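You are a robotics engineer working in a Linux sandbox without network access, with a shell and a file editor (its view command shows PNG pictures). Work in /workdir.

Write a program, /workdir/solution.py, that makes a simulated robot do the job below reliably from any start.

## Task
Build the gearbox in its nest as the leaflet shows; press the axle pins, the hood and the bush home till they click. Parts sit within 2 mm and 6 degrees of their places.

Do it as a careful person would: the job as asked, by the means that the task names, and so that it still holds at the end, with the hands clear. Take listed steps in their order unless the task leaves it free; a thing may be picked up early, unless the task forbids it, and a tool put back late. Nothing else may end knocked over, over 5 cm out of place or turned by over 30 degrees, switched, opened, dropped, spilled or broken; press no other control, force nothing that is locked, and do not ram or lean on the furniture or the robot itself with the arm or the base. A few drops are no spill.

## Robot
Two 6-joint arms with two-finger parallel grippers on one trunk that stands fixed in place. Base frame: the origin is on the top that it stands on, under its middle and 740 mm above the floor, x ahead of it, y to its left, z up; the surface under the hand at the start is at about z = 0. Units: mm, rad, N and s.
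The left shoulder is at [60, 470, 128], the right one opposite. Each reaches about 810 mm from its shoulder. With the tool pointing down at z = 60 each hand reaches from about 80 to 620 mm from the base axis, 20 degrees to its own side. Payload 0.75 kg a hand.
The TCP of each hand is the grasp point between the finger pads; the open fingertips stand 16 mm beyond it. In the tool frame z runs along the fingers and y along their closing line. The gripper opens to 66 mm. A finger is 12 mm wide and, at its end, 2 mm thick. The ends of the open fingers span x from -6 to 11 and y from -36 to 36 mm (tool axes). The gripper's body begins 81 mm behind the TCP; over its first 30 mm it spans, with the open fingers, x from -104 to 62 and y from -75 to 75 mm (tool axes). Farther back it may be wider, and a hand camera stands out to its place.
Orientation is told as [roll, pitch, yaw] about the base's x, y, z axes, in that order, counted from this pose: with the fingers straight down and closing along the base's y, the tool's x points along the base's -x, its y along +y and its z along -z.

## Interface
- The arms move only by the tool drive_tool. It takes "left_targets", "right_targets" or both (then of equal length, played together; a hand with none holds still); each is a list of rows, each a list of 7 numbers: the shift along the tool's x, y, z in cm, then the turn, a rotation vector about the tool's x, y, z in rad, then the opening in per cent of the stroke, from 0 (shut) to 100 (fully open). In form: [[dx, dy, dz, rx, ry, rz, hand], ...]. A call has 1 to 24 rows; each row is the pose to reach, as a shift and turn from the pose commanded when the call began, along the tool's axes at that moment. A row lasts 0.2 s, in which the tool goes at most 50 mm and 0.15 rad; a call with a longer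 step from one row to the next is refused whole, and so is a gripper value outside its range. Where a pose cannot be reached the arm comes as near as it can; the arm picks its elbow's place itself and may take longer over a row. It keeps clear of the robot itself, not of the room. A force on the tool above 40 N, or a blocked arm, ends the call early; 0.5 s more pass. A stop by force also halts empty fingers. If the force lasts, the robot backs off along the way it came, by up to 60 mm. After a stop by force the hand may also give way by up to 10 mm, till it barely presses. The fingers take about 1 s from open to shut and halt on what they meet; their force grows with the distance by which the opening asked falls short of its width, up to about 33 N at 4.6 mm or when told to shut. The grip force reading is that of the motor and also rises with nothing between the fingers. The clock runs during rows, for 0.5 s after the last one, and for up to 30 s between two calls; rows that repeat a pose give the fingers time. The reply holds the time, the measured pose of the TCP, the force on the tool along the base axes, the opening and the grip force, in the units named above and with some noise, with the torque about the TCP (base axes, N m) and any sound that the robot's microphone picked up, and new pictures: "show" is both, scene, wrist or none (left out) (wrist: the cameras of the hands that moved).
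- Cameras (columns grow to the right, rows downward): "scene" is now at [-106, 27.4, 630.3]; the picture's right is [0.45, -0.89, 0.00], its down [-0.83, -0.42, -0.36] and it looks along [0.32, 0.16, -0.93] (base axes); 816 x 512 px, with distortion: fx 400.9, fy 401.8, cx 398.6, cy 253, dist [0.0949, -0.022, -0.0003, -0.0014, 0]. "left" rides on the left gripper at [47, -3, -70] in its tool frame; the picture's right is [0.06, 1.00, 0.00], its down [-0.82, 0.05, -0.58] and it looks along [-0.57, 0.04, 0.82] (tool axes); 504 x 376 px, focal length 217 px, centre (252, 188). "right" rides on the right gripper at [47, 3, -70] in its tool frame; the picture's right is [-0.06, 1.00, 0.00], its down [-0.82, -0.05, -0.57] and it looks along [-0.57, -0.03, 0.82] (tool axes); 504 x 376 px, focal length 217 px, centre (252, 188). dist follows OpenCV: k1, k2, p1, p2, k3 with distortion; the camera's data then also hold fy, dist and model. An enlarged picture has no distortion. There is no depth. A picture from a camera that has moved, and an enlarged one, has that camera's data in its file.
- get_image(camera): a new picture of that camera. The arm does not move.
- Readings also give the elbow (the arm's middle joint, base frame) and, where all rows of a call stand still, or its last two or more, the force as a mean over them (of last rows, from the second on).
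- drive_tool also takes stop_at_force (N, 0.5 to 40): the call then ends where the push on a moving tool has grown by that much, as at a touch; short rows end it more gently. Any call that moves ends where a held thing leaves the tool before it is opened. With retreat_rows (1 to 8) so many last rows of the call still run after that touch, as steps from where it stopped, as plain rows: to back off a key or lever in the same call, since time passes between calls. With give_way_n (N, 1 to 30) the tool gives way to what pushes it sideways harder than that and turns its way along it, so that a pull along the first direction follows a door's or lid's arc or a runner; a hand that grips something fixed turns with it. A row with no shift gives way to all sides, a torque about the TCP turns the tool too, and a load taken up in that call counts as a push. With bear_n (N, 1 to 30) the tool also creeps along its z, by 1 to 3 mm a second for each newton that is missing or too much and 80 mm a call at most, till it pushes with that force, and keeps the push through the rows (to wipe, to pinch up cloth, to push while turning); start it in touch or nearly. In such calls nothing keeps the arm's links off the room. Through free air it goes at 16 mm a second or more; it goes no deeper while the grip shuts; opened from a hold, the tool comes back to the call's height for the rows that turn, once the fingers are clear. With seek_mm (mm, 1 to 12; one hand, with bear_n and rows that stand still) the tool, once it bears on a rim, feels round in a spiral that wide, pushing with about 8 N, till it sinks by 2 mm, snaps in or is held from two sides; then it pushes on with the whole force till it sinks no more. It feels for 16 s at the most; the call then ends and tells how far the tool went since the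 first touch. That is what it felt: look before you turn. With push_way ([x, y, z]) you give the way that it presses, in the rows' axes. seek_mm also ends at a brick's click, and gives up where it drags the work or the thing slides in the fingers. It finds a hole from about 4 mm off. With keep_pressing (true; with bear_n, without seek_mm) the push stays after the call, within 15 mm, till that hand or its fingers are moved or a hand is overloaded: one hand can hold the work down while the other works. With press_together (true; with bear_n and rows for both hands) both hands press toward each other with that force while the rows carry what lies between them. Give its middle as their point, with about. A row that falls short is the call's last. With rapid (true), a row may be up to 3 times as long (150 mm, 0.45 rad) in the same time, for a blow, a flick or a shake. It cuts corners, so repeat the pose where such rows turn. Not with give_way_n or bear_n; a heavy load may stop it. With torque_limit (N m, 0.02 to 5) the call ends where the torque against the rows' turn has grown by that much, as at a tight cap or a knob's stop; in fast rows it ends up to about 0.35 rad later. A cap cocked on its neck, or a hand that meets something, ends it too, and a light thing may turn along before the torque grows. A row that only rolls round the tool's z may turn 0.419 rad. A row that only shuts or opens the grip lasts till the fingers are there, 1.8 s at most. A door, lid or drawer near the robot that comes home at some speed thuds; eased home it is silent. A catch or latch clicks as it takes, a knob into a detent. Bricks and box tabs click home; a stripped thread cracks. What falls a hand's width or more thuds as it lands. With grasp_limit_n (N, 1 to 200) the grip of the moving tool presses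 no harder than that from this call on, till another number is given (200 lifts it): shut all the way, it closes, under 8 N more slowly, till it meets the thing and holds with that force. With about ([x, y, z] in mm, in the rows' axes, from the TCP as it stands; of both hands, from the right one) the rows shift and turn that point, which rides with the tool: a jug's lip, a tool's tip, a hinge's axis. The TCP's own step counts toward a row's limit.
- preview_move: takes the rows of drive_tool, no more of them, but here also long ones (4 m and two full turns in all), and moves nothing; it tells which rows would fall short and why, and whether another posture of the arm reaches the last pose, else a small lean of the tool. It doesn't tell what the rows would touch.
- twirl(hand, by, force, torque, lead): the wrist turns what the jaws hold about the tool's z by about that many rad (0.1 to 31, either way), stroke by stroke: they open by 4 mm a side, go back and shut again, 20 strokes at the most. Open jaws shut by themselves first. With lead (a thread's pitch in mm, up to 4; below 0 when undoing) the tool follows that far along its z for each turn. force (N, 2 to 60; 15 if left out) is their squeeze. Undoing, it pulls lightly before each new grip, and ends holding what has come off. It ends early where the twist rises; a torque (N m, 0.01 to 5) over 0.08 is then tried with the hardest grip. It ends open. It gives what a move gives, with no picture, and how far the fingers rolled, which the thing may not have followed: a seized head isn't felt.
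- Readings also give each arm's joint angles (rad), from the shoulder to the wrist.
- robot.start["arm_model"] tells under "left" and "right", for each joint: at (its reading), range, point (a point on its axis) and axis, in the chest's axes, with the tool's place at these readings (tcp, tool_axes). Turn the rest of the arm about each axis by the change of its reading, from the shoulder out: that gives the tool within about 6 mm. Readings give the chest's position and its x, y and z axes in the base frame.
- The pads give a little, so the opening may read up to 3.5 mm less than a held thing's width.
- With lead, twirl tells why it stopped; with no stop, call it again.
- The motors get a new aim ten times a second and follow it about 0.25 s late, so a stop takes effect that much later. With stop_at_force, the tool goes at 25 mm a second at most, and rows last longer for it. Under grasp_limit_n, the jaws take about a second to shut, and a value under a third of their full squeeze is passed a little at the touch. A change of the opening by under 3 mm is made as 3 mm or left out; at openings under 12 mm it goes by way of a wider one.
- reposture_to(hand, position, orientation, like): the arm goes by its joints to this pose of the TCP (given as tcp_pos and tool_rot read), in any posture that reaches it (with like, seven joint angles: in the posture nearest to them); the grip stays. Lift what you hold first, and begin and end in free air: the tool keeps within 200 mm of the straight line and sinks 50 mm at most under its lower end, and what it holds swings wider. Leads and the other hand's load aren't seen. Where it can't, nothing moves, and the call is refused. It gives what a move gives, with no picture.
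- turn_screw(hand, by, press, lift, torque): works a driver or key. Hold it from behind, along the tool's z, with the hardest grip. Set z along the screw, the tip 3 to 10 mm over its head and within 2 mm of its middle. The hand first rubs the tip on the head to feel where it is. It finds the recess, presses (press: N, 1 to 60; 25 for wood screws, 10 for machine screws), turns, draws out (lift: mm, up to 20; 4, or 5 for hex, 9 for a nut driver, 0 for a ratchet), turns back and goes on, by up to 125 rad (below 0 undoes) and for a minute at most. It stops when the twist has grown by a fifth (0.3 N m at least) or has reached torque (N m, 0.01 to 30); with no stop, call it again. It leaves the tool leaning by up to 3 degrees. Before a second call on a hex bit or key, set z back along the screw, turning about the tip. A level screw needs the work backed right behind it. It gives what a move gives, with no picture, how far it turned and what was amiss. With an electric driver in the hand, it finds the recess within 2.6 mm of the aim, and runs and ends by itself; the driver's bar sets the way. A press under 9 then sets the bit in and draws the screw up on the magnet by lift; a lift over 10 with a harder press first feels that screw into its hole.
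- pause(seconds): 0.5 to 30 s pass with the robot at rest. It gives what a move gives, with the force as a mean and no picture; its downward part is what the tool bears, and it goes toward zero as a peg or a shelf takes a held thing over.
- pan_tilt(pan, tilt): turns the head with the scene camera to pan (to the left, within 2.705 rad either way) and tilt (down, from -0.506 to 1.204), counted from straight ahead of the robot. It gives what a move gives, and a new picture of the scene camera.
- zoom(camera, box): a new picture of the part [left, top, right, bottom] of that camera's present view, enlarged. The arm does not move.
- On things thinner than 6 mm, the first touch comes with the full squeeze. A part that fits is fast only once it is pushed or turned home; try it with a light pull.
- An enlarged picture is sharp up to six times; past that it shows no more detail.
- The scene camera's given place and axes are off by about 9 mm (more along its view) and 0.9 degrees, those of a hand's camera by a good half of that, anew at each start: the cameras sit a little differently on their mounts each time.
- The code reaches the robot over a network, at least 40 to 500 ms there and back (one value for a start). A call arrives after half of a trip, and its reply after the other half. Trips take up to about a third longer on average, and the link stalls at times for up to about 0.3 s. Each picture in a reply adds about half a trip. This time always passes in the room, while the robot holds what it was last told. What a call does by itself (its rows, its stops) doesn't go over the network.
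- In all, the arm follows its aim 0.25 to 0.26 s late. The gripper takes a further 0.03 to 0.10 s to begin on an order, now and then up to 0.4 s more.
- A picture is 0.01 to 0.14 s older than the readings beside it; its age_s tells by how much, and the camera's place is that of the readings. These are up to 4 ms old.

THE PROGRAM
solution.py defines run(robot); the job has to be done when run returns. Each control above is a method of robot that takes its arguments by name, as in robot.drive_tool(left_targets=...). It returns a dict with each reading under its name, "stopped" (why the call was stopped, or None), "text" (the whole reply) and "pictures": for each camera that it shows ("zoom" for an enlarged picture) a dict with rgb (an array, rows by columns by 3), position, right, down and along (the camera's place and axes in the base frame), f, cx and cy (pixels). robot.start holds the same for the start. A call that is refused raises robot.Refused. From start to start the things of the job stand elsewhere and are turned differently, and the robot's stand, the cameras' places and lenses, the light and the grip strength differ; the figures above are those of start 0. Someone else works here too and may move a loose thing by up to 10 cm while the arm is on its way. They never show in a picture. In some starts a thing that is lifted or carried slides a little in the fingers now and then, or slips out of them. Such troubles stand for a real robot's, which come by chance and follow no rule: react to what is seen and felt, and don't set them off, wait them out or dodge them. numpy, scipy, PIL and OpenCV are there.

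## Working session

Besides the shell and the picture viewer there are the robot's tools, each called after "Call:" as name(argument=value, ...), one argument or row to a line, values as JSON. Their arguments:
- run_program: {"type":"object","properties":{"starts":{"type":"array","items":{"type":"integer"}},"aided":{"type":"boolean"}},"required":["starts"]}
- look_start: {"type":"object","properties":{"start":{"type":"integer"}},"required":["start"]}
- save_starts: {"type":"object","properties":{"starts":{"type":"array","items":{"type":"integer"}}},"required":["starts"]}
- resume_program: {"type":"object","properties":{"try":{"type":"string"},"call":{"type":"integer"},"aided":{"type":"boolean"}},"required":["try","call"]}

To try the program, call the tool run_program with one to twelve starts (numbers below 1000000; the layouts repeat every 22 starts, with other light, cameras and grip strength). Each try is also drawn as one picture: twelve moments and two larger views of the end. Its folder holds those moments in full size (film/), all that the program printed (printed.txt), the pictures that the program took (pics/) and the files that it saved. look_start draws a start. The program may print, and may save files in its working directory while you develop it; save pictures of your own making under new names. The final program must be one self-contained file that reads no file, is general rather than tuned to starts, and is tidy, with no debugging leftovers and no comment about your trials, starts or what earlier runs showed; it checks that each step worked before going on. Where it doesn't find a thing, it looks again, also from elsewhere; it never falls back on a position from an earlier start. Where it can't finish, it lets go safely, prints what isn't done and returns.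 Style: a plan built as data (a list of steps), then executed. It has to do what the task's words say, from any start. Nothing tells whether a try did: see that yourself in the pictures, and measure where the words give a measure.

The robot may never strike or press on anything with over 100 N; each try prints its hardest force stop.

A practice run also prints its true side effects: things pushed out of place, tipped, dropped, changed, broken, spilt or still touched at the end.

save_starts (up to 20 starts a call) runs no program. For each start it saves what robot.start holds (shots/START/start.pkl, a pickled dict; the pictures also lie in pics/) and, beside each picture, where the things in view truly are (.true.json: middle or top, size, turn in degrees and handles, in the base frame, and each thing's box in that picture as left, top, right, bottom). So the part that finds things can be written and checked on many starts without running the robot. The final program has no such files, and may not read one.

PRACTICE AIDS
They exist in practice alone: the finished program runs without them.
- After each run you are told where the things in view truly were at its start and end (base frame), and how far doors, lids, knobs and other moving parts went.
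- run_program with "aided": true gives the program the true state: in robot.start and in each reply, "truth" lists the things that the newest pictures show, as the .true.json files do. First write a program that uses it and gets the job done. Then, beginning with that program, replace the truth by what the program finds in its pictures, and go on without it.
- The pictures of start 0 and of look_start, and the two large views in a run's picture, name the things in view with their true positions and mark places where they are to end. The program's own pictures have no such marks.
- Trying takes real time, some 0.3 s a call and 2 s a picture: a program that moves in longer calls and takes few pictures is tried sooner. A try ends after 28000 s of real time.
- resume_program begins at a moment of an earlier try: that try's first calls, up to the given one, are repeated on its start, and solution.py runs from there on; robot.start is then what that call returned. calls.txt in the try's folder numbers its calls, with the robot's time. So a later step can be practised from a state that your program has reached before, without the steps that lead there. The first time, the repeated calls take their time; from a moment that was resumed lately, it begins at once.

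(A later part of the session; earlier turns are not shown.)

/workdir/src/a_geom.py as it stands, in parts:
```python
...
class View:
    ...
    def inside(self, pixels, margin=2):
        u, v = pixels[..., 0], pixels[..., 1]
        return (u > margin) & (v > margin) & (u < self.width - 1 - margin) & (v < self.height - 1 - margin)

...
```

View /workdir/runs/046_start156/film.png

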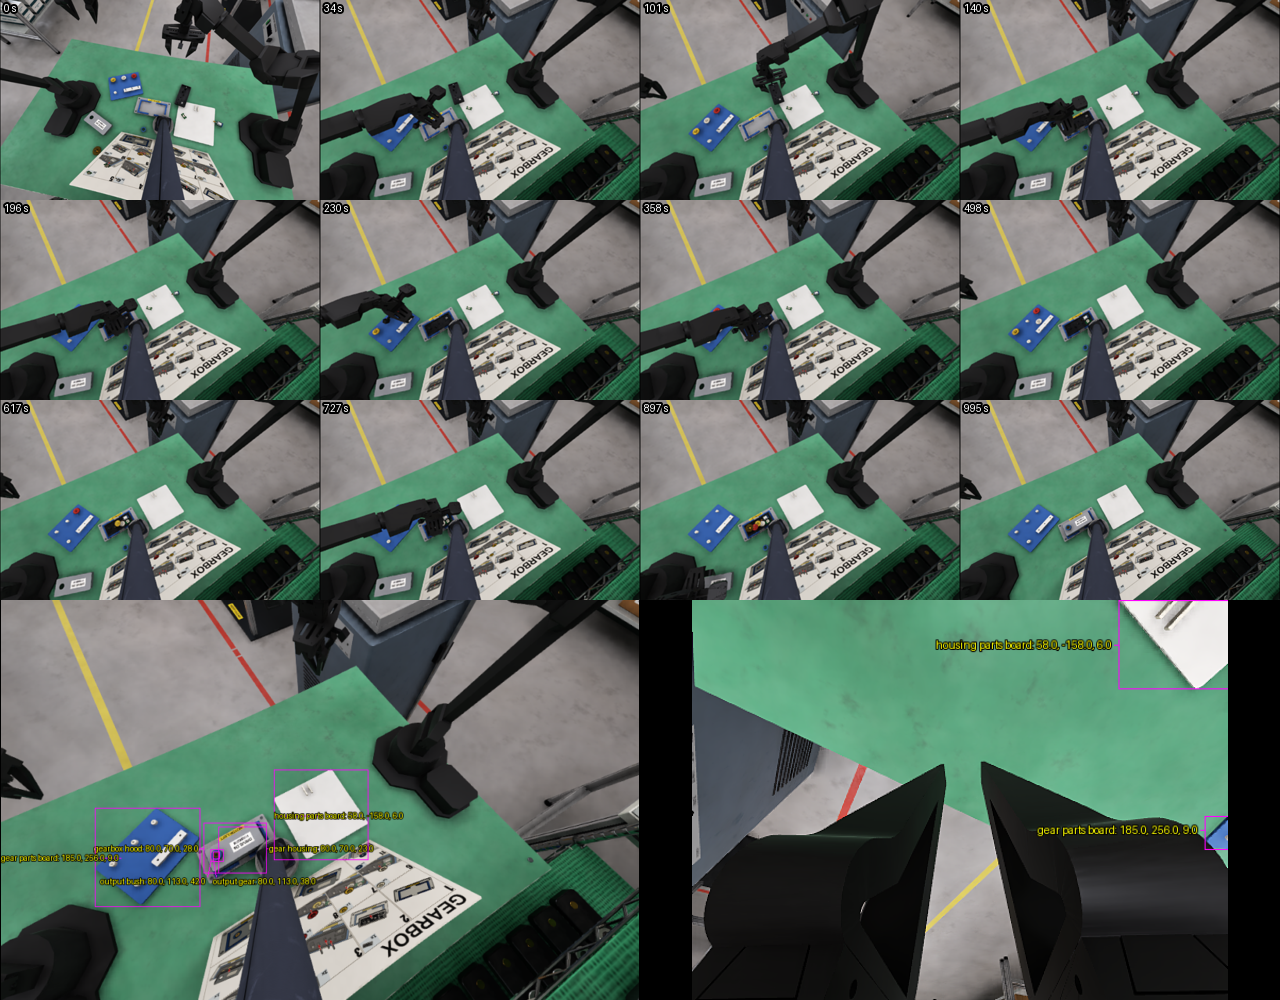

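Call:
run_program(
  starts=[157,158,159,160,161,162,163],
)

```text
start 157: the program ran to its end; ended at 850 s after 697 calls; force stops 0; side effects: none; picture: runs/047_start157/film.png
truly, at the start (base frame, mm): gear housing middle [64.0, -153.0, 20.0], turned -16.0 degrees; white gear middle [179.0, 237.0, 18.0], turned 89.0 degrees; yellow gear middle [180.0, 297.0, 18.0], turned 89.0 degrees; red gear middle [179.0, 177.0, 18.0], turned 89.0 degrees; output gear middle [235.0, 41.0, 10.0], turned -130.0 degrees; worm motor middle [265.0, -186.0, 8.0], turned -15.0 degrees; motor driver board middle [179.0, -360.0, 7.0], turned 15.0 degrees; gearbox hood middle [-48.0, 186.0, 10.0], turned 37.0 degrees; output bush middle [306.0, -284.0, 6.0], turned -47.0 degrees; gear parts board middle [134.0, 237.0, 9.0], turned 89.0 degrees; housing parts board middle [100.0, -220.0, 6.0], turned 85.0 degrees
truly, at the end (base frame, mm): gear housing middle [130.0, 20.0, 23.0], turned 90.0 degrees; output gear middle [130.0, 63.0, 38.0], turned -141.0 degrees; gearbox hood middle [130.0, 20.0, 28.0], turned 90.0 degrees; output bush middle [131.0, 63.0, 42.0], turned -5.0 degrees; gear parts board middle [134.0, 237.0, 9.0], turned 90.0 degrees; housing parts board middle [100.0, -220.0, 6.0], turned 85.0 degrees
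Trying to set the driver board on its studs: the driver board is not where it was.
The gearbox is built.

start 158: the program ran to its end; ended at 993 s after 640 calls; force stops 0; side effects: none; picture: runs/047_start158/film.png
truly, at the start (base frame, mm): gear housing middle [31.0, -176.0, 20.0], turned 164.0 degrees; white gear middle [167.0, 213.0, 18.0], turned 82.0 degrees; yellow gear middle [175.0, 272.0, 18.0], turned 82.0 degrees; red gear middle [158.0, 154.0, 18.0], turned 82.0 degrees; output gear middle [256.0, 102.0, 10.0], turned -34.0 degrees; worm motor middle [223.0, 34.0, 8.0], turned -54.0 degrees; motor driver board middle [309.0, -34.0, 7.0], turned -85.0 degrees; gearbox hood middle [-116.0, 233.0, 10.0], turned 89.0 degrees; output bush middle [278.0, -271.0, 6.0], turned -48.0 degrees; housing parts board middle [122.0, -181.0, 6.0], turned 93.0 degrees; gear parts board middle [122.0, 219.0, 9.0], turned 82.0 degrees
truly, at the end (base frame, mm): gear housing middle [130.0, 20.0, 23.0], turned 90.0 degrees; output gear middle [130.0, 63.0, 38.0], turned -45.0 degrees; gearbox hood middle [130.0, 20.0, 28.0], turned 90.0 degrees; output bush middle [131.0, 63.0, 42.0], turned -22.0 degrees; gear parts board middle [122.0, 219.0, 9.0], turned 82.0 degrees; housing parts board middle [122.0, -181.0, 6.0], turned 93.0 degrees
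The gearbox is built.

start 159: the program ran to its end; ended at 890 s after 691 calls; force stops 0; side effects: none; picture: runs/047_start159/film.png
truly, at the start (base frame, mm): gear housing middle [31.0, -227.0, 20.0], turned -130.0 degrees; white gear middle [291.0, 184.0, 18.0], turned 90.0 degrees; yellow gear middle [291.0, 244.0, 18.0], turned 90.0 degrees; red gear middle [292.0, 124.0, 18.0], turned 90.0 degrees; output gear middle [141.0, 14.0, 20.0], turned -152.0 degrees; worm motor middle [247.0, -248.0, 8.0], turned -10.0 degrees; motor driver board middle [28.0, -329.0, 12.0], turned -69.0 degrees; axle pin middle [212.0, 113.0, 17.0], turned 90.0 degrees; axle pin middle [211.0, 148.0, 17.0], turned 90.0 degrees; axle pin middle [211.0, 183.0, 17.0], turned 90.0 degrees; gearbox hood middle [15.0, 219.0, 10.0], turned 126.0 degrees; output bush middle [273.0, -108.0, 6.0], turned -35.0 degrees; gear parts board middle [246.0, 183.0, 9.0], turned 90.0 degrees; housing parts board middle [68.0, -268.0, 6.0], turned 89.0 degrees
truly, at the end (base frame, mm): gear housing middle [130.0, -30.0, 23.0], turned 90.0 degrees; output gear middle [131.0, 13.0, 38.0], turned -145.0 degrees; gearbox hood middle [130.0, -30.0, 28.0], turned 90.0 degrees; output bush middle [131.0, 13.0, 42.0], turned -23.0 degrees; gear parts board middle [248.0, 183.0, 9.0], turned 91.0 degrees; housing parts board middle [68.0, -268.0, 6.0], turned 89.0 degrees
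The gearbox is built.

start 160: the program ran to its end; ended at 897 s after 712 calls; force stops 1, the hardest at 43 N; side effects: none; picture: runs/047_start160/film.png
truly, at the start (base frame, mm): gear housing middle [314.0, -185.0, 15.0], turned -80.0 degrees; white gear middle [257.0, 170.0, 18.0], turned 101.0 degrees; yellow gear middle [245.0, 229.0, 18.0], turned 101.0 degrees; red gear middle [269.0, 111.0, 18.0], turned 101.0 degrees; output gear middle [256.0, 283.0, 10.0], turned 130.0 degrees; worm motor middle [67.0, -333.0, 8.0], turned 27.0 degrees; motor driver board middle [36.0, -94.0, 12.0], turned -92.0 degrees; gearbox hood middle [-86.0, 280.0, 10.0], turned -101.0 degrees; output bush middle [272.0, -58.0, 6.0], turned -73.0 degrees; gear parts board middle [213.0, 161.0, 9.0], turned 101.0 degrees; housing parts board middle [66.0, -168.0, 6.0], turned 96.0 degrees
truly, at the end (base frame, mm): gear housing middle [80.0, 70.0, 23.0], turned 90.0 degrees; output gear middle [81.0, 113.0, 38.0], turned 90.0 degrees; gearbox hood middle [80.0, 70.0, 28.0], turned 90.0 degrees; output bush middle [81.0, 114.0, 42.0], turned -97.0 degrees; gear parts board middle [213.0, 160.0, 9.0], turned 102.0 degrees; housing parts board middle [66.0, -168.0, 6.0], turned 96.0 degrees
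The gearbox is built.

start 161: the program ran to its end; ended at 957 s after 825 calls; force stops 0; side effects: none; picture: runs/047_start161/film.png
truly, at the start (base frame, mm): gear housing middle [307.0, -276.0, 15.0], turned -63.0 degrees; white gear middle [169.0, 196.0, 18.0], turned 116.0 degrees; yellow gear middle [143.0, 250.0, 18.0], turned 116.0 degrees; red gear middle [195.0, 142.0, 18.0], turned 116.0 degrees; output gear middle [47.0, 336.0, 10.0], turned -152.0 degrees; worm motor middle [-13.0, -103.0, 8.0], turned -81.0 degrees; motor driver board middle [201.0, -123.0, 7.0], turned -171.0 degrees; gearbox hood middle [-158.0, 235.0, 10.0], turned 179.0 degrees; output bush middle [183.0, -80.0, 6.0], turned -128.0 degrees; gear parts board middle [128.0, 177.0, 9.0], turned 116.0 degrees; housing parts board middle [65.0, -265.0, 6.0], turned 90.0 degrees
truly, at the end (base frame, mm): gear housing middle [80.0, -29.0, 23.0], turned 90.0 degrees; output gear middle [80.0, 14.0, 38.0], turned -81.0 degrees; gearbox hood middle [80.0, -29.0, 28.0], turned 90.0 degrees; output bush middle [81.0, 14.0, 42.0], turned -173.0 degrees; gear parts board middle [128.0, 176.0, 9.0], turned 116.0 degrees; housing parts board middle [65.0, -265.0, 6.0], turned 90.0 degrees
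Trying to lay the motor into its pocket: the motor is not where it was.
The gearbox is built.

start 162: the program ran to its end; ended at 848 s after 768 calls; force stops 0; side effects: none; picture: runs/047_start162/film.png
truly, at the start (base frame, mm): gear housing middle [150.0, -329.0, 17.0], turned 159.0 degrees; white gear middle [272.0, 236.0, 18.0], turned 69.0 degrees; yellow gear middle [293.0, 292.0, 18.0], turned 69.0 degrees; red gear middle [251.0, 180.0, 18.0], turned 69.0 degrees; output gear middle [2.0, 258.0, 10.0], turned -2.0 degrees; worm motor middle [263.0, -216.0, 8.0], turned 17.0 degrees; motor driver board middle [158.0, 107.0, 16.0], turned -54.0 degrees; gearbox hood middle [-115.0, 214.0, 10.0], turned -119.0 degrees; output bush middle [316.0, -33.0, 6.0], turned -161.0 degrees; gear parts board middle [230.0, 252.0, 9.0], turned 69.0 degrees; housing parts board middle [85.0, -190.0, 6.0], turned 82.0 degrees
truly, at the end (base frame, mm): gear housing middle [130.0, 20.0, 23.0], turned 90.0 degrees; output gear middle [130.0, 62.0, 38.0], turned 33.0 degrees; gearbox hood middle [130.0, 20.0, 28.0], turned 90.0 degrees; output bush middle [130.0, 63.0, 42.0], turned -142.0 degrees; gear parts board middle [230.0, 253.0, 9.0], turned 69.0 degrees; housing parts board middle [85.0, -190.0, 6.0], turned 82.0 degrees
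The gearbox is built.

start 163: the program ran to its end; ended at 1234 s after 839 calls; force stops 0; side effects: none; picture: runs/047_start163/film.png
truly, at the start (base frame, mm): gear housing middle [59.0, -207.0, 20.0], turned -24.0 degrees; white gear middle [169.0, 222.0, 18.0], turned 88.0 degrees; yellow gear middle [171.0, 282.0, 18.0], turned 88.0 degrees; red gear middle [167.0, 162.0, 18.0], turned 88.0 degrees; output gear middle [-21.0, 129.0, 10.0], turned -83.0 degrees; worm motor middle [89.0, -338.0, 8.0], turned 43.0 degrees; motor driver board middle [174.0, 83.0, 18.0], turned 2.0 degrees; gearbox hood middle [-46.0, 233.0, 10.0], turned 6.0 degrees; output bush middle [195.0, -198.0, 11.0], turned 46.0 degrees; housing parts board middle [142.0, -175.0, 6.0], turned 99.0 degrees; gear parts board middle [124.0, 224.0, 9.0], turned 88.0 degrees
truly, at the end (base frame, mm): gear housing middle [130.0, 20.0, 23.0], turned 90.0 degrees; output gear middle [130.0, 63.0, 38.0], turned -25.0 degrees; gearbox hood middle [130.0, 20.0, 28.0], turned 90.0 degrees; output bush middle [131.0, 63.0, 42.0], turned 52.0 degrees; gear parts board middle [124.0, 224.0, 9.0], turned 88.0 degrees; housing parts board middle [142.0, -175.0, 6.0], turned 99.0 degrees
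The gearbox is built.
```

```bash
cd /workdir && cmp solution.py bak/final_046.py && ls runs/047_start160/pics | wc -l && ls runs/047_start160/pics | tail -70 | tr '\n' ' '; echo; cat runs/047_start160/pics/$(ls runs/047_start160/pics | grep json | tail -1); echo; sed -n 360,690p src/i_job.py
```

```text
406
572_zoom.json 572_zoom.png 577_left.json 577_left.png 578_zoom.json 578_zoom.png 589_left.json 589_left.png 590_zoom.json 590_zoom.png 599_left.json 599_left.png 600_zoom.json 600_zoom.png 604_left.json 604_left.png 605_zoom.json 605_zoom.png 611_left.json 611_left.png 612_zoom.json 612_zoom.png 616_left.json 616_left.png 617_zoom.json 617_zoom.png 634_left.json 634_left.png 635_zoom.json 635_zoom.png 644_left.json 644_left.png 645_zoom.json 645_zoom.png 649_left.json 649_left.png 650_zoom.json 650_zoom.png 661_left.json 661_left.png 662_zoom.json 662_zoom.png 670_left.json 670_left.png 671_zoom.json 671_zoom.png 696_left.json 696_left.png 697_zoom.json 697_zoom.png 701_left.json 701_left.png 702_zoom.json 702_zoom.png 711_left.json 711_left.png 712_zoom.json 712_zoom.png 716_left.json 716_left.png 717_zoom.json 717_zoom.png 741_left.json 741_left.png 742_zoom.json 742_zoom.png 746_left.json 746_left.png 747_zoom.json 747_zoom.png 
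{"position": [76.3, 159.6, 145.4], "right": [0.9962, 0.0826, -0.0275], "down": [0.0837, -0.8216, 0.564], "along": [0.024, -0.5641, -0.8254], "f": 858.6, "cx": 265.9, "cy": 391.8, "age_s": 0.057}
            raise Setback("the fingers missed the %s" % part.name)
        closing = grasp.hold[:3, 1]
        hand.held = inv(nudged(grasp.hold, np.r_[miss[:3] - closing * (closing @ miss[:3]), closing * (closing @ miss[3:])]))
        hand.load, hand.grasp = part, grasp
        if part.racked:
            part.racked, self.slots = False, self.slots[1:]
        hand.line(nudged(hand.grip, np.r_[12 * (part.pose[:3, 2] if tilt_of(part.pose) < 0.3 else UP), 0, 0, 0]), pace=4)
        if part.pin and grasp.upright:
            hand.rise(10)
            self.sight_load(hand, True)
        return hand

    def plan(self, part, seat, hands=None):
        grasp = self.planner.choose(part, self.clutter(part), seat, hands)
        if grasp is None:
            raise Setback("no hand can take the %s as it lies" % part.name)
        note("  plan", grasp.hand.side, grasp.cost, "pitch", np.degrees(np.arcsin(np.clip(norm(grasp.hold[:2, 2]), 0, 1))), "shift", grasp.hold[:2, 3], "twist", np.degrees([twist(grasp.hand, part.pose @ grasp.pick), twist(grasp.hand, grasp.seat)]))  #dev
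        return grasp

    def release(self, hand):
        part, where = hand.load, hand.grip @ hand.held
        hand.relax()
        hand.load, part.pose = None, where
        hand.set_jaws(min(STROKE, hand.grasp.width + (8 if part.click or part.long else 4)))
        if not hand.grasp.upright:
            hand.line(hand.grip @ pose(-20 * UP), pace=5)
        hand.rise(min(part.shape.high[2] - part.hold, 12) + 4, pace=5)
        hand.rise(22)

    def free_poses(self, part):
        """Poses on the bare top from which a part is easily brought to its seat: two ahead, and two at each side."""
        (places, taken), yaw = self.bare, yaw_of(self.housing) + math.pi / 2
        others = cKDTree(np.vstack([taken, self.clutter(part).data])[:, :2])
        room = others.query((places[:, None] + carry(flat_pose(0, 0, 0, yaw), part.outline()))[..., :2])[0].min(1)
        wanted = np.array([(220, 30), (220, 150), (220, -100)]) * (1, np.sign(part.pose[1, 3]))
        costs = np.linalg.norm(places[:, :2] - wanted[:, None], axis=2) + 20 * np.maximum(30 - room, 0)
        return [flat_pose(*places[k], yaw + flip) for k in costs.argmin(1) for flip in (0, math.pi)]

    def set_aside(self, part):
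        """Puts a part down on the bare top."""
        self.park()
        clutter, places = self.clutter(part), self.free_poses(part)
        grasps = [self.planner.choose(part, clutter, place) for place in places]
        costs = [np.inf if grasp is None else grasp.cost + 3 * (k // 2) for k, grasp in enumerate(grasps)]
        hand = self.take(part, places[np.argmin(costs)])
        self.put_down(hand, hand.grasp.seat @ inv(hand.grasp.hold))

    def put_down(self, hand, place):
        self.travel(hand, raised(place, 14) @ inv(hand.held))
        if hand.grasp.upright:
            self.sight_load(hand, True)
        hand.settle(raised(place, 5) @ inv(hand.held), (4, 2.5, 0.03, 0.1))
        hand.sink(gap(hand.grip @ hand.held, place)[2] + 3)
        self.release(hand)

    def stand_up(self, part):
        """Finds a part, and turns it over on the bare top for as long as it has fallen too far to be taken as usual."""
        for _ in range(4):
            if part.pose is None:
                self.find(part)
            self.park()
            tilt, clutter, place = tilt_of(part.pose), self.clutter(part), self.free_poses(part)[0]
            if tilt < 0.2 or tilt < STEEP and self.planner.choose(part, clutter, place) is not None:
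                return
            grasp = self.planner.upending(part, clutter, place[:3, 3])
            if grasp is None:
                part.pose, part.fell = None, part.pose[:3, 3]
                raise Setback("no hand can take the %s as it lies" % part.name)
            note("UPEND", part.name, grasp.hand.side, grasp.cost, "width", grasp.width, "leans", np.degrees(np.arcsin([(part.pose @ grasp.pick)[2, 0], grasp.seat[2, 0]])), "tilts", np.degrees([tilt, tilt_of(grasp.seat @ inv(grasp.hold))]), grasp.hold[:3, 3])  #dev
            self.put_down(self.grab(part, grasp), grasp.seat @ inv(grasp.hold))
            part.pose, part.fell = None, grasp.seat[:3, 3]
        raise Setback("the %s does not stand up" % part.name)

    def clear_nest(self):
        """Takes away what lies in the nest, or where the hands will work beside it."""
        self.find_parts()
        for part in self.parts.values():
            for move in (self.stand_up, self.set_aside):
                if part.pose is not None and not part.seated:
                    points = np.abs(carry(inv(self.housing) @ part.pose, part.shape.cloud()))
                    if ((points[:, 0] < 78) & (points[:, 1] < 44)).any():
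                        note("ASIDE", part.name)  #dev
                        move(part)

    def fit(self, name):
        """Brings a part to its seat and sees that it is home, and that all before it still are."""
        part, hand = self.parts[name], None
        if not part.placed:
            hand = self.bring(part)
        self.confirm(part, hand)
        self.secure(part)

    def bring(self, part):
        """Takes a part from where it lies to its seat; returns the hand that did."""
        hand = next((hand for hand in self.hands if hand.load is part), None)
        if hand is None:
            self.stand_up(part)
            clutter, seat = self.clutter(part), self.housing @ part.seat
            direct, free = (self.planner.choose(part, clutter, goal) for goal in (seat, None))
            if free is not None and not part.racked and (direct is None or direct.cost > free.cost + 15):
                note("ASIDE", part.name, direct and direct.cost, free.cost)  #dev
                self.set_aside(part)
            hand = self.take(part, seat)
        clicks = self.ear.clicks
        part.felt = self.insert(hand, part, facing(hand.grasp.seat))
        part.clicked = part.click and self.ear.clicks > clicks
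        if part.click:
            self.push(hand, part, self.housing @ part.seat @ inv(hand.held))
        self.release(hand)
        part.placed, part.clicked = True, part.click and self.ear.clicks > clicks
        return hand

    def confirm(self, part, hand=None):
        """Looks at a part in its seat, and presses it down where it has not clicked or stands proud."""
        for attempt in range(3):
            if part.seated or part.clicked:
                break
            hand = hand or self.hover(part, 0.0, 30).hand
            height = self.sight_seat(hand, part)
            if height is None:
                part.placed, part.pose, part.fell = False, None, (self.housing @ part.seat)[:3, 3]
                raise Setback("the %s is not in its seat" % part.name)
            if height < 0.7 and attempt == 2 if part.click else min(height, (height + part.felt) / 2) < 2.0:
                break
            if attempt == 2:
                part.placed, part.pose = part.pin, raised(self.housing @ part.seat, height)
                raise Setback("the %s does not go home" % part.name)
            hand = self.press_on(part, max(height, 0.0))
        part.pose, part.seated = self.housing @ part.seat, True

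    def secure(self, last):
        """Presses parts home again for as long as fewer catches are heard to hold than have clicked."""
        clicked = [part for part in self.parts.values() if part.clicked]
        suspects = [part for part in clicked if not (part.pin and self.parts["hood"].seated)]
        suspects.sort(key=lambda part: (part.name != last.on, part is not last))
        for part in suspects:
            riders = [gear for gear in self.parts.values() if gear.on == part.name and gear.seated]
            room = min([7.0] + [FLOOR + PIN.high[2] - gear.seat[2, 3] - gear.shape.high[2] - 2.5 for gear in riders])
            for pinched in (room, 0) if part.pin and room > 2.5 else (0,):
                if self.ear.clicks - self.ear.pops < len(clicked):
                    note("SECURE", part.name, pinched)  #dev
                    self.press_on(part, 0.0, pinched)
        self.ear.clicks, self.ear.pops = len(clicked), 0

    def insert(self, hand, part, yaw):
        """Lowers the held part as far as it goes without force, a gear till it can slide; returns its height over the seat."""
        housing, clicks, top = self.housing, self.ear.clicks, max(part.entry, *part.gates, 0)
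        within = np.array([1.2, 1.8, 0.022, 0.03 if part.round else 0.012])

        def goal(height, yaw=None):
            if part.symmetry != 1:
                angle = wrap((facing(hand.grip) if yaw is None else yaw) - facing(housing @ part.seat @ inv(hand.held)))
                part.seat = part.seat @ flat_pose(0, 0, 0, angle if part.round else math.pi * round(angle / math.pi))
            return raised(housing @ part.seat, height) @ inv(hand.held)

        def left():
            return gap(hand.grip @ hand.held, housing @ part.seat)[2]

        def level(height):
            return hand.grip[2, 3] - left() + height

        def caught():
            return left() < part.catch or self.ear.clicks > clicks

        def look(views):
            return self.sight_assembly(views, [(part.shape, hand.grip @ hand.held)])

        above = goal(top + 15, yaw)
        above[:2, 3] += unit(above[:2, 3]) * max(0, 9 - self.room.clearance([above], hand.opening, hand.burden())[0])
        self.travel(hand, above)
        for number, peck in enumerate(PECKS):
            if number == 0 or part.pin:
                housing = look(self.sight_load(hand, not part.pin))
                hand.settle(goal(top), within * [2, 1.5, 1.3, 1.5], hand.held[:3, 3], 11)
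            for gate in part.gates * (number == 0):
                hand.settle(goal(gate + 3.5), within, hand.held[:3, 3])
                hand.line(goal(part.entry + 5.5), pace=4)
            hand.settle(goal(part.entry), within, hand.held[:3, 3], 5.5)
            hand.creep(max(left() - part.entry - 3.5, 0.5))
            housing = look(hand.looks((hand.grip @ hand.held)[:3, 3], 45) if part.pin else self.sight_load(hand))
            aside = turn((0, 0, facing(hand.grip)))[:, :2] @ peck
            hand.close_in(nudged(goal(part.entry - 0.5), np.r_[aside, 0, 0, 0]), hand.held[:3, 3])
            note("  hover", gap(hand.grip @ hand.held, housing @ part.seat) * DEG, "entry", part.entry, peck)  #dev
            hand.creep_to(level(part.entry - (4.5 if part.gear else 3.2)), 5.5)
            note("  sunk", gap(hand.grip @ hand.held, housing @ part.seat) * DEG, hand.force)  #dev
            if part.gear and caught():
                return left()
            if left() < max(part.entry - (1.2 if part.pin else 2.2 if part.round else 1), part.catch):
                hand.creep_to(level(part.catch - 1 if part.gear else -3), 3, plumb=True)
                note("  down", gap(hand.grip @ hand.held, housing @ part.seat) * DEG, hand.force)  #dev
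                for radius in (0.8, 1.5)[:1 if part.round else 2]:
                    if not (caught() and (part.click or part.gear or left() < 1.2)) and left() < part.entry - 2.5 * part.pin:
                        hand.wiggle(radius)
                        hand.creep_to(level(-3), 1, plumb=True)
                        note("  wiggled", gap(hand.grip @ hand.held, housing @ part.seat) * DEG, hand.force)  #dev
            if caught():
                return left()
            hand.relax()
            hand.sink(left() - part.entry - (10 if part.pin else 5.5))
        raise Setback("the %s does not enter its seat" % part.name)

    def push(self, hand, part, home, again=False):
        """Presses harder and harder till the part clicks; home is where the grip will then be."""
        clicks, start = self.ear.clicks, hand.grip
        for force in FORCES if part.click else FORCES[:1]:
            miss = gap(hand.grip, home)
            if (part.clicked and not again) or self.ear.clicks > clicks or miss[2] < -3 or norm(gap(hand.grip, start)[:2]) > 4.5:
                break
            if part.pin and norm(miss[:2]) > 1.6:
                hand.relax()
                hand.steer(raised(home, miss[2]), 0.6)
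            elif part.pin and hand.fills(part.width) and hand.force[2] > PIN_GRIP:
                break
            hand.press(force)
            note("  press", force, gap(hand.grip, home) * DEG, hand.force)  #dev
            if part.pin and force > FORCES[0] and not hand.fills(part.width) and self.ear.clicks == clicks:
                hand.wiggle(force / 8)
                note("  wiggled", gap(hand.grip, home) * DEG, hand.force)  #dev
        part.clicked |= part.click and self.ear.clicks > clicks

    def hover(self, part, height, above, pinched=0.0):
        """Brings fingertips over the top of a part that stands so high over its seat; returns their grasp."""
        top = part.top(pinched)
        top.pose = raised(self.housing @ part.seat, height)
        self.park()
        grasp = self.planner.choose(top, self.clutter(part))
        if grasp is None:
            raise Setback("no hand can press on the %s" % part.name)
        grasp.hand.jaws = top.opening
        self.travel(grasp.hand, raised(top.pose @ grasp.pick, above + pinched))
        return grasp

    def press_on(self, part, height, pinched=0.0):
        """Pushes a part home with the fingertips on its top, or pinching it so deep; returns the hand that did."""
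        grasp = self.hover(part, height, 12, pinched)
        hand, where, caught = grasp.hand, raised(self.housing @ part.seat, height), self.ear.clicks - self.ear.pops
        views = hand.looks(carry(where, part.shape.middle), part.span)
        home = self.sight_assembly(views, [(part.shape, where)]) @ part.seat @ grasp.pick
        hand.settle(raised(home, height), (1.2, 1.8, 0.04, 0.1), above=6 + pinched)
        hand.creep(3)
        hand.steer(raised(home, height), 0.4)
        hand.creep_to(home[2, 3] + (height + 0.5 if pinched else -3), 4)
        if pinched:
            hand.steer(raised(home, height), 0.3)
            hand.set_jaws(0)
        if self.ear.clicks - self.ear.pops <= caught:
            self.push(hand, part, home, again=True)
        part.clicked |= part.click and self.ear.clicks - self.ear.pops > caught
        hand.relax()
        if pinched:
            hand.set_jaws(part.width + 8)
        hand.rise(30)
        hand.set_jaws(part.opening)
        return hand

    def recover(self, giving_up=False):
        """Leaves the hands above the work and empty, but for an upright pin, which is safer in the fingers."""
        for hand in self.hands:
            if hand.load is not None and (giving_up or not (hand.load.pin and hand.grasp.upright)):
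                self.unload(hand)
            if hand.grip[2, 3] < CRUISE - 8:
                hand.rise(CRUISE - hand.grip[2, 3])

    def unload(self, hand):
        """Sets what a hand holds down on the bare top or, failing that, right below."""
        part = hand.load
        part.pose = hand.grip @ hand.held
        try:
            place = min(self.free_poses(part)[:2], key=lambda place: abs(twist(hand, place @ inv(hand.held))))
            if not hand.grasp.upright:
                place = downward(place[:3, 3], bearing(hand, place[:3, 3])) @ hand.held
                place = raised(place, -carry(place, part.shape.cloud())[:, 2].min())
            self.put_down(hand, place)
        except (Setback, self.robot.Refused):
            if hand.load is None:
                raise
            hand.creep_to(hand.grip[2, 3] - carry(hand.grip, np.vstack([hand.burden(), BULK]))[:, 2].min(), 4)
            self.release(hand)
        part.pose, part.fell = None, part.pose[:3, 3]

    def withdraw(self):
        self.recover(True)
        self.park()


# ---------------------------------------------------------------- the plan

PLAN = [
    ("find the nest", Job.survey),
    ("find the parts", Job.find_parts),
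    ("clear the nest", Job.clear_nest),
    ("set the housing into the nest", Job.fit, "housing"),
    ("look over the top", Job.memorize),
    ("press the first axle pin home", Job.fit, "pin 1"),
    ("press the second axle pin home", Job.fit, "pin 2"),
    ("press the third axle pin home", Job.fit, "pin 3"),
    ("lay the motor into its pocket", Job.fit, "motor"),
    ("set the driver board on its studs", Job.fit, "driver board"),
    ("put the white gear on its pin", Job.fit, "white gear"),
    ("put the yellow gear on its pin", Job.fit, "yellow gear"),
    ("put the red gear on its pin", Job.fit, "red gear"),
    ("put the output gear on its shaft", Job.fit, "output gear"),
    ("press the hood home", Job.fit, "hood"),
    ("press the bush home", Job.fit, "bush"),
    ("take the hands away", Job.withdraw),
]
ATTEMPTS = 7


def carry_out(job, title, action, *arguments):
    """Tries a step till it has worked; returns whether it has."""
    for _ in range(ATTEMPTS):
        try:
            job.recover()
            action(job, *arguments)
            return True
        except (Setback, job.robot.Refused, ValueError, cv2.error) as setback:
            note("SETBACK", repr(setback) if isinstance(setback, (ValueError, cv2.error)) else setback)  #dev
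            print("Trying to %s: %s." % (title, setback))
    return False


def run(robot):
    job = Job(robot)
    for number, step in enumerate(PLAN):
        note("==", step[0], "call", robot.n, "clock", max(hand.reply["clock"] for hand in job.hands))  #dev
        if not carry_out(job, *step):
            carry_out(job, *PLAN[-1])
            print("Not done:", "; ".join(left[0] for left in PLAN[number:-1] or [step]))
            return
    print("The gearbox is built.")
```

```bash
cd /workdir && cat > /tmp/sheet.py <<'EOF'
import glob, json, numpy as np, cv2, sys
nests = {150:(130,20),152:(130,20),154:(80,-30),164:(130,20),173:(130,20),155:(130,20),156:(80,70),157:(130,20),158:(130,20),159:(130,-30),160:(80,70),161:(80,-29),162:(130,20),163:(130,20)}
tiles=[]
for s,(x,y) in nests.items():
    d=glob.glob('runs/04[67]_start%d'%s)[0]
    files=sorted(glob.glob(d+'/pics/*_left.json')+glob.glob(d+'/pics/*_right.json'),key=lambda f:int(f.split('/')[-1].split('_')[0]))
    # pictures in order; split into visits of the nest
    visits=[[]]
    for f in files:
        c=json.load(open(f)); p=np.array(c['position'])
        v=np.array([x,y,20])-p; z=v@c['along']
        u=c['cx']+c['f']*(v@c['right'])/z; w=c['cy']+c['f']*(v@c['down'])/z
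        near=z>0 and np.hypot(p[0]-x,p[1]-y)<125 and 100<u<400 and 0<w<330
        if near: visits[-1].append((f,u,w,z,c))
        elif visits[-1]: visits.append([])
    best=None
    for vis in visits:
        if not vis: continue
        f,u,w,z,c=vis[-1]
        im=cv2.imread(f.replace('.json','.png')); hsv=cv2.cvtColor(im,cv2.COLOR_BGR2HSV)
        r=int(60*c['f']/z); m=np.zeros(im.shape[:2],bool); m[max(0,int(w)-r):int(w)+r,max(0,int(u)-r):int(u)+r]=1
        red=(((hsv[...,0]<6)|(hsv[...,0]>172))&(hsv[...,1]>130)&(hsv[...,2]>50)&m).sum()
        if red>150: best=vis[-1]
    f,u,w,z,c=best
    im=cv2.imread(f.replace('.json','.png')); r=68*c['f']/z; k=190/r
    M=np.array([[k,0,190-k*u],[0,k,165-k*w]])
    t=cv2.warpAffine(im,M,(380,330),flags=cv2.INTER_CUBIC)
    t=(255*(t/255.)**0.7).astype(np.uint8)
    cv2.putText(t,'%d %s'%(s,f.split('/')[-1][:-5]),(4,18),0,0.55,(255,255,0),2)
    tiles.append(t)
while len(tiles)%4: tiles.append(np.zeros_like(tiles[0]))
cv2.imwrite('v/inside.png',np.vstack([np.hstack(tiles[i:i+4]) for i in range(0,len(tiles),4)]))
EOF
python3 /tmp/sheet.py
```

```text
(no output)
```

View /workdir/v/inside.png

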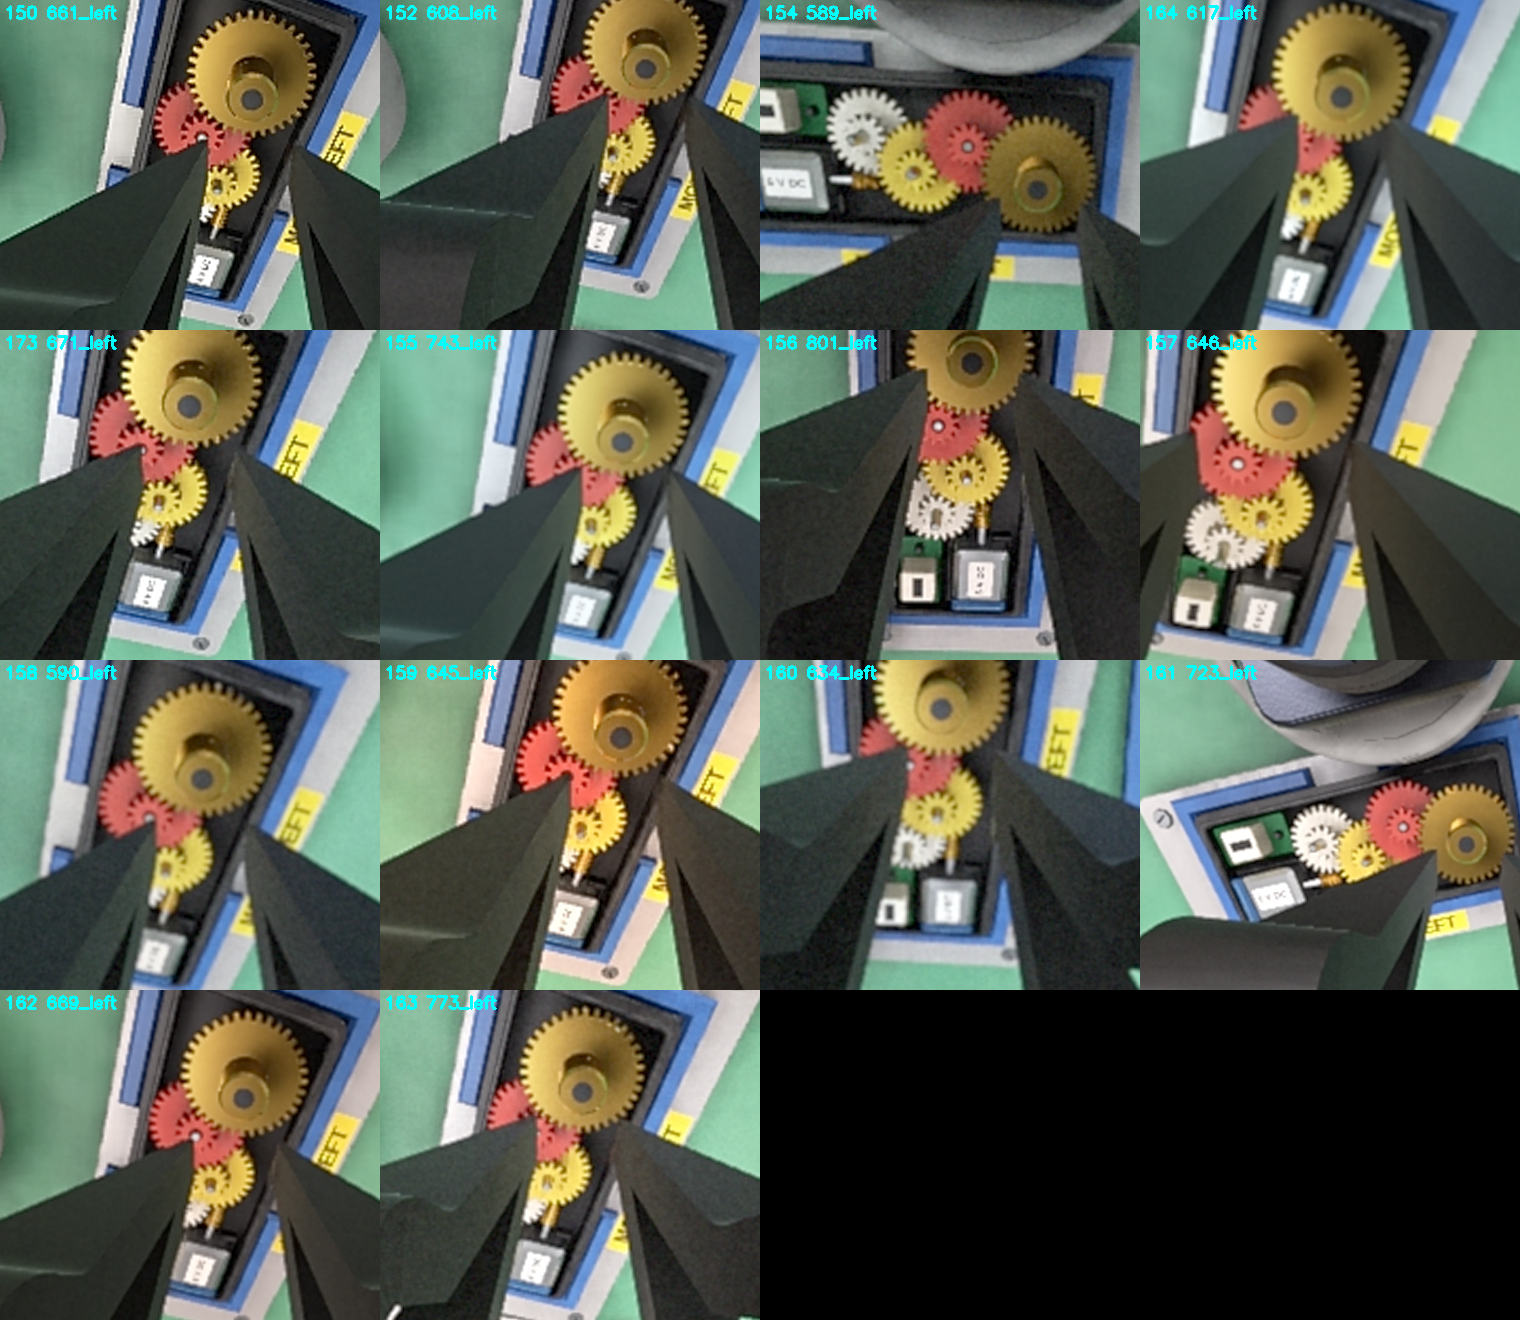

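```bash
cd /workdir && cat > /tmp/sheet2.py <<'EOF'
import glob, json, numpy as np, cv2
nests = {150:(130,20),152:(130,20),164:(130,20),173:(130,20),155:(130,20),158:(130,20),159:(130,-30),162:(130,20),163:(130,20)}
tiles=[]
for s,(x,y) in nests.items():
    d=glob.glob('runs/04[67]_start%d'%s)[0]
    files=sorted(glob.glob(d+'/pics/*_left.json')+glob.glob(d+'/pics/*_right.json'),key=lambda f:int(f.split('/')[-1].split('_')[0]))
    best=None
    for f in files:
        c=json.load(open(f)); p=np.array(c['position'])
        v=np.array([x-10,y-38,22])-p; z=v@c['along']
        if z<=0 or np.hypot(p[0]-x,p[1]-y)>140: continue
        u=c['cx']+c['f']*(v@c['right'])/z; w=c['cy']+c['f']*(v@c['down'])/z
        if not(30<u<470 and 30<w<350): continue
        im=cv2.imread(f.replace('.json','.png')); hsv=cv2.cvtColor(im,cv2.COLOR_BGR2HSV).astype(int)
        r=int(7*c['f']/z); box=hsv[int(w)-r:int(w)+r,int(u)-r:int(u)+r]
        R=int(70*c['f']/z); big=hsv[max(0,int(w)-R):int(w)+R,max(0,int(u)-R):int(u)+R]
        red=(((big[...,0]<6)|(big[...,0]>172))&(big[...,1]>130)&(big[...,2]>50)).sum()
        if box.size and (box[...,2]>110).mean()>0.4 and (box[...,2]<70).mean()>0.04 and red>150: best=(f,u,w,z,c)
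    if best is None: print('none',s); continue
    f,u,w,z,c=best
    im=cv2.imread(f.replace('.json','.png')); k=150/(42*c['f']/z)
    t=cv2.warpAffine(im,np.array([[k,0,130-k*u],[0,k,150-k*w]]),(300,250),flags=cv2.INTER_CUBIC)
    t=(255*(t/255.)**0.7).astype(np.uint8)
    cv2.putText(t,'%d %s'%(s,f.split('/')[-1][:-5]),(4,18),0,0.55,(255,255,0),2); tiles.append(t)
while len(tiles)%5: tiles.append(np.zeros_like(tiles[0]))
cv2.imwrite('v/inside.png',np.vstack([np.hstack(tiles[i:i+5]) for i in range(0,len(tiles),5)]))
EOF
python3 /tmp/sheet2.py; cat build; cat exp/devlog.py | head -70; cat f
```

```text
none 152
none 173
none 159
none 162
#!/bin/bash
cd /workdir; cat src/*.py "$@" > solution.py; python3 -m py_compile solution.py


import pickle, time, json, traceback
LOG=[];PICS=[];FITS=[]
def strip(r):
    return {k:v for k,v in r.items() if k not in('pictures','truth','arm_model')}
_out=open('out.txt','w')
def say(*a):
    print(*[np.round(x,2) if isinstance(x,(np.ndarray,float)) else x for x in a],file=_out,flush=True)
note=say
np.set_printoptions(suppress=True,linewidth=200)
DEG=np.array([1,1,1,57.3,57.3,57.3])
_view_init=View.__init__
def _vi(s,picture):
    _view_init(s,picture); s.n=len(PICS)
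    PICS.append(dict(file=f'p{s.n:03d}.jpg',meta={a:b for a,b in picture.items() if a!='rgb'},log=len(LOG)))
View.__init__=_vi
def note_view(v):
    cv2.imwrite(PICS[v.n]['file'],v.rgb[:,:,::-1],[cv2.IMWRITE_JPEG_QUALITY,97,cv2.IMWRITE_JPEG_SAMPLING_FACTOR,cv2.IMWRITE_JPEG_SAMPLING_FACTOR_444])
    PICS[v.n].update(frame=v.frame,gain=v.gain,grip=getattr(v,'grip',None),q=getattr(v,'q',None),pan=getattr(v,'pan',None))
_look=Hand.look
def _lk(s,*a):
    v=_look(s,*a); note_view(v); PICS[v.n].update(opening=s.opening,side=s.side); return v
Hand.look=_lk
class Spy:
    def __init__(s,robot): s.robot=robot; s.start=robot.start; s.Refused=robot.Refused; s.n=0
    def __getattr__(s,name):
        f=getattr(s.robot,name)
        def call(**k):
            r=f(**k); s.n+=1; LOG.append(dict(call=name,args=k,r=strip(r)))
            if r.get('stopped') or r.get('heard') or 'out of reach' in r['text']: say('   !',s.n,name,str(r.get('stopped'))[:110],r.get('heard'),[l[:150] for l in r['text'].split('\n') if 'out of reach' in l])
            return r
        return call
def mark(tag,views,items):
    FITS.append(dict(tag=tag,views=[(v.n,v.frame.copy()) for v in views],items=[(n,T.copy()) for n,T in items]))
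def save():
    pickle.dump(LOG,open('log.pkl','wb')); pickle.dump(PICS,open('pics.pkl','wb')); pickle.dump(FITS,open('fits.pkl','wb'))
_run=run
def run(robot):
    spy=Spy(robot)
    try: _run(spy)
    except BaseException: say(traceback.format_exc()); raise
    finally: say('== end call',spy.n,'cpu',time.process_time()); save()
#!/bin/bash
grep -v "settle\|creep\|  plan\|search\|other\|  nest\|  asm\|  hover\|  sunk\|  down\|  press\|  res " /workdir/runs/$1/out.txt | cut -c1-${W:-190}
```

View /workdir/v/inside.png

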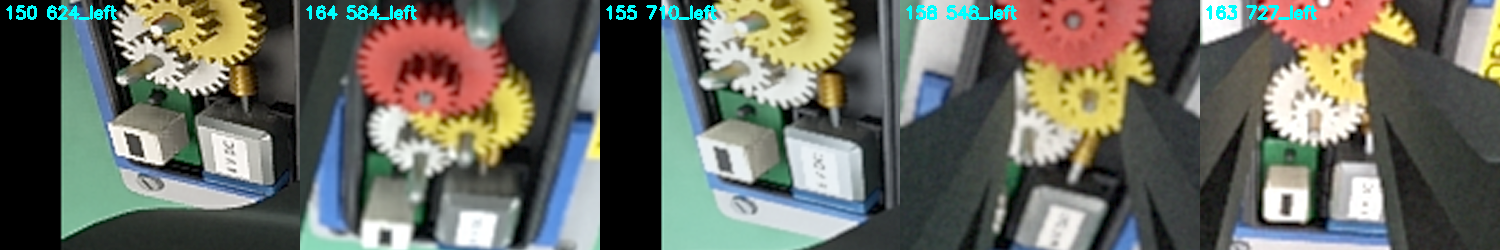

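```bash
cd /workdir && sed -i 's/^nests = .*/nests = {152:(130,20),173:(130,20),158:(130,20),159:(130,-30),162:(130,20)}/; s/(box\[...,2\]>110).mean()>0.4 and (box\[...,2\]<70).mean()>0.04 and red>150/((box[...,2]>110)\&(box[...,1]<70)).mean()>0.35 and (box[...,2]<70).mean()>0.04 and (box[...,2]<70).mean()<0.35 and int(f.split("\/")[-1].split("_")[0])<int(files[-1].split("\/")[-1].split("_")[0])-110/' /tmp/sheet2.py && python3 /tmp/sheet2.py; ./build exp/devlog.py
```

```text
(no output)
```

View /workdir/v/inside.png

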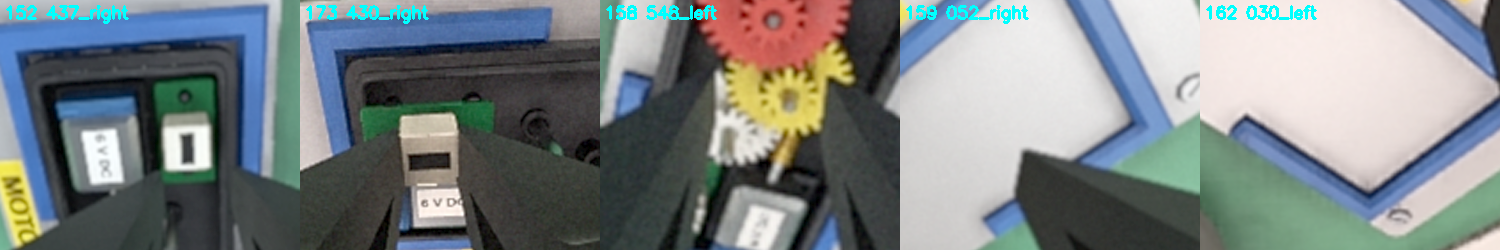

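Call:
run_program(
  starts=[152,154,160],
  aided=true,
)

```text
start 152: the program ran to its end; ended at 741 s after 656 calls; force stops 1, the hardest at 44 N; side effects: none; picture: runs/048_start152/film.png
truly, at the start (base frame, mm): gear housing middle [11.0, -246.0, 20.0], turned -116.0 degrees; white gear middle [147.0, 237.0, 18.0], turned 97.0 degrees; yellow gear middle [140.0, 296.0, 18.0], turned 97.0 degrees; red gear middle [155.0, 177.0, 18.0], turned 97.0 degrees; output gear middle [262.0, 207.0, 10.0], turned 110.0 degrees; worm motor middle [317.0, -186.0, 8.0], turned 2.0 degrees; motor driver board middle [37.0, -124.0, 12.0], turned 20.0 degrees; gearbox hood middle [-114.0, 218.0, 10.0], turned 19.0 degrees; output bush middle [283.0, 99.0, 6.0], turned -25.0 degrees; gear parts board middle [103.0, 231.0, 9.0], turned 97.0 degrees; housing parts board middle [82.0, -203.0, 6.0], turned 84.0 degrees
truly, at the end (base frame, mm): gear housing middle [130.0, 20.0, 23.0], turned 90.0 degrees; output gear middle [131.0, 62.0, 38.0], turned 89.0 degrees; gearbox hood middle [130.0, 20.0, 28.0], turned 90.0 degrees; output bush middle [131.0, 63.0, 42.0], turned -39.0 degrees; gear parts board middle [103.0, 230.0, 9.0], turned 98.0 degrees; housing parts board middle [82.0, -203.0, 6.0], turned 84.0 degrees
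The gearbox is built.

start 154: the program ran to its end; ended at 888 s after 640 calls; force stops 0; side effects: none; picture: runs/048_start154/film.png
truly, at the start (base frame, mm): gear housing middle [14.0, -171.0, 20.0], turned 179.0 degrees; white gear middle [120.0, 200.0, 18.0], turned 90.0 degrees; yellow gear middle [120.0, 260.0, 18.0], turned 90.0 degrees; red gear middle [120.0, 140.0, 18.0], turned 90.0 degrees; output gear middle [188.0, 216.0, 10.0], turned -162.0 degrees; worm motor middle [108.0, -213.0, 13.0], turned -78.0 degrees; motor driver board middle [194.0, -18.0, 7.0], turned 44.0 degrees; gearbox hood middle [-114.0, 224.0, 10.0], turned 16.0 degrees; output bush middle [217.0, -83.0, 6.0], turned -90.0 degrees; gear parts board middle [75.0, 200.0, 9.0], turned 90.0 degrees; housing parts board middle [42.0, -239.0, 6.0], turned 79.0 degrees
truly, at the end (base frame, mm): gear housing middle [80.0, -30.0, 23.0], turned 90.0 degrees; output gear middle [80.0, 14.0, 38.0], turned -91.0 degrees; gearbox hood middle [80.0, -30.0, 28.0], turned 90.0 degrees; output bush middle [81.0, 14.0, 42.0], turned -128.0 degrees; gear parts board middle [75.0, 198.0, 9.0], turned 90.0 degrees; housing parts board middle [42.0, -239.0, 6.0], turned 79.0 degrees
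Trying to set the driver board on its studs: the driver board is not where it was.
The gearbox is built.

start 160: the program ran to its end; ended at 943 s after 754 calls; force stops 0; side effects: none; picture: runs/048_start160/film.png
truly, at the start (base frame, mm): gear housing middle [314.0, -185.0, 15.0], turned -80.0 degrees; white gear middle [257.0, 170.0, 18.0], turned 101.0 degrees; yellow gear middle [245.0, 229.0, 18.0], turned 101.0 degrees; red gear middle [269.0, 111.0, 18.0], turned 101.0 degrees; output gear middle [256.0, 283.0, 10.0], turned 130.0 degrees; worm motor middle [67.0, -333.0, 8.0], turned 27.0 degrees; motor driver board middle [36.0, -94.0, 12.0], turned -92.0 degrees; gearbox hood middle [-86.0, 280.0, 10.0], turned -101.0 degrees; output bush middle [272.0, -58.0, 6.0], turned -73.0 degrees; gear parts board middle [213.0, 161.0, 9.0], turned 101.0 degrees; housing parts board middle [66.0, -168.0, 6.0], turned 96.0 degrees
truly, at the end (base frame, mm): gear housing middle [80.0, 70.0, 23.0], turned 90.0 degrees; output gear middle [81.0, 112.0, 38.0], turned 89.0 degrees; gearbox hood middle [80.0, 70.0, 28.0], turned 90.0 degrees; output bush middle [81.0, 113.0, 42.0], turned -98.0 degrees; gear parts board middle [213.0, 160.0, 9.0], turned 102.0 degrees; housing parts board middle [66.0, -168.0, 6.0], turned 96.0 degrees
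Trying to lay the motor into its pocket: the right hand was stopped on its way.
Trying to press the bush home: the bush has moved.
The gearbox is built.
```

```bash
cd /workdir && ./final && cmp solution.py bak/final_046.py && echo restored; for s in 152 154 160; do echo "--- $s"; grep -n "   !\|^==\|SETBACK" runs/048_start$s/out.txt | grep -v "touch\|grown" | cut -c1-200 | grep -B1 -i "40 N\|force\|block\|SETBACK" | head -30; done
```

```text
restored
--- 152
434:== press the bush home call 585 clock 653.5
478:   ! 635 drive_tool stopped in row 5 (left hand): the force on the tool passed its limit at 44 N (the readings are from after the  None []
--- 154
228:== set the driver board on its studs call 328 clock 450.3
231:SETBACK the driver board is not where it was
--- 160
228:   ! 330 drive_tool None None ["right hand out of reach, approached as far as the arm can: row 11 (row 11: the arm would meet the robot's body; short by 6.0 mm and 0.017 rad)"]
229:SETBACK the right hand was stopped on its way
--
489:== press the bush home call 689 clock 855.7
494:SETBACK the bush has moved
```

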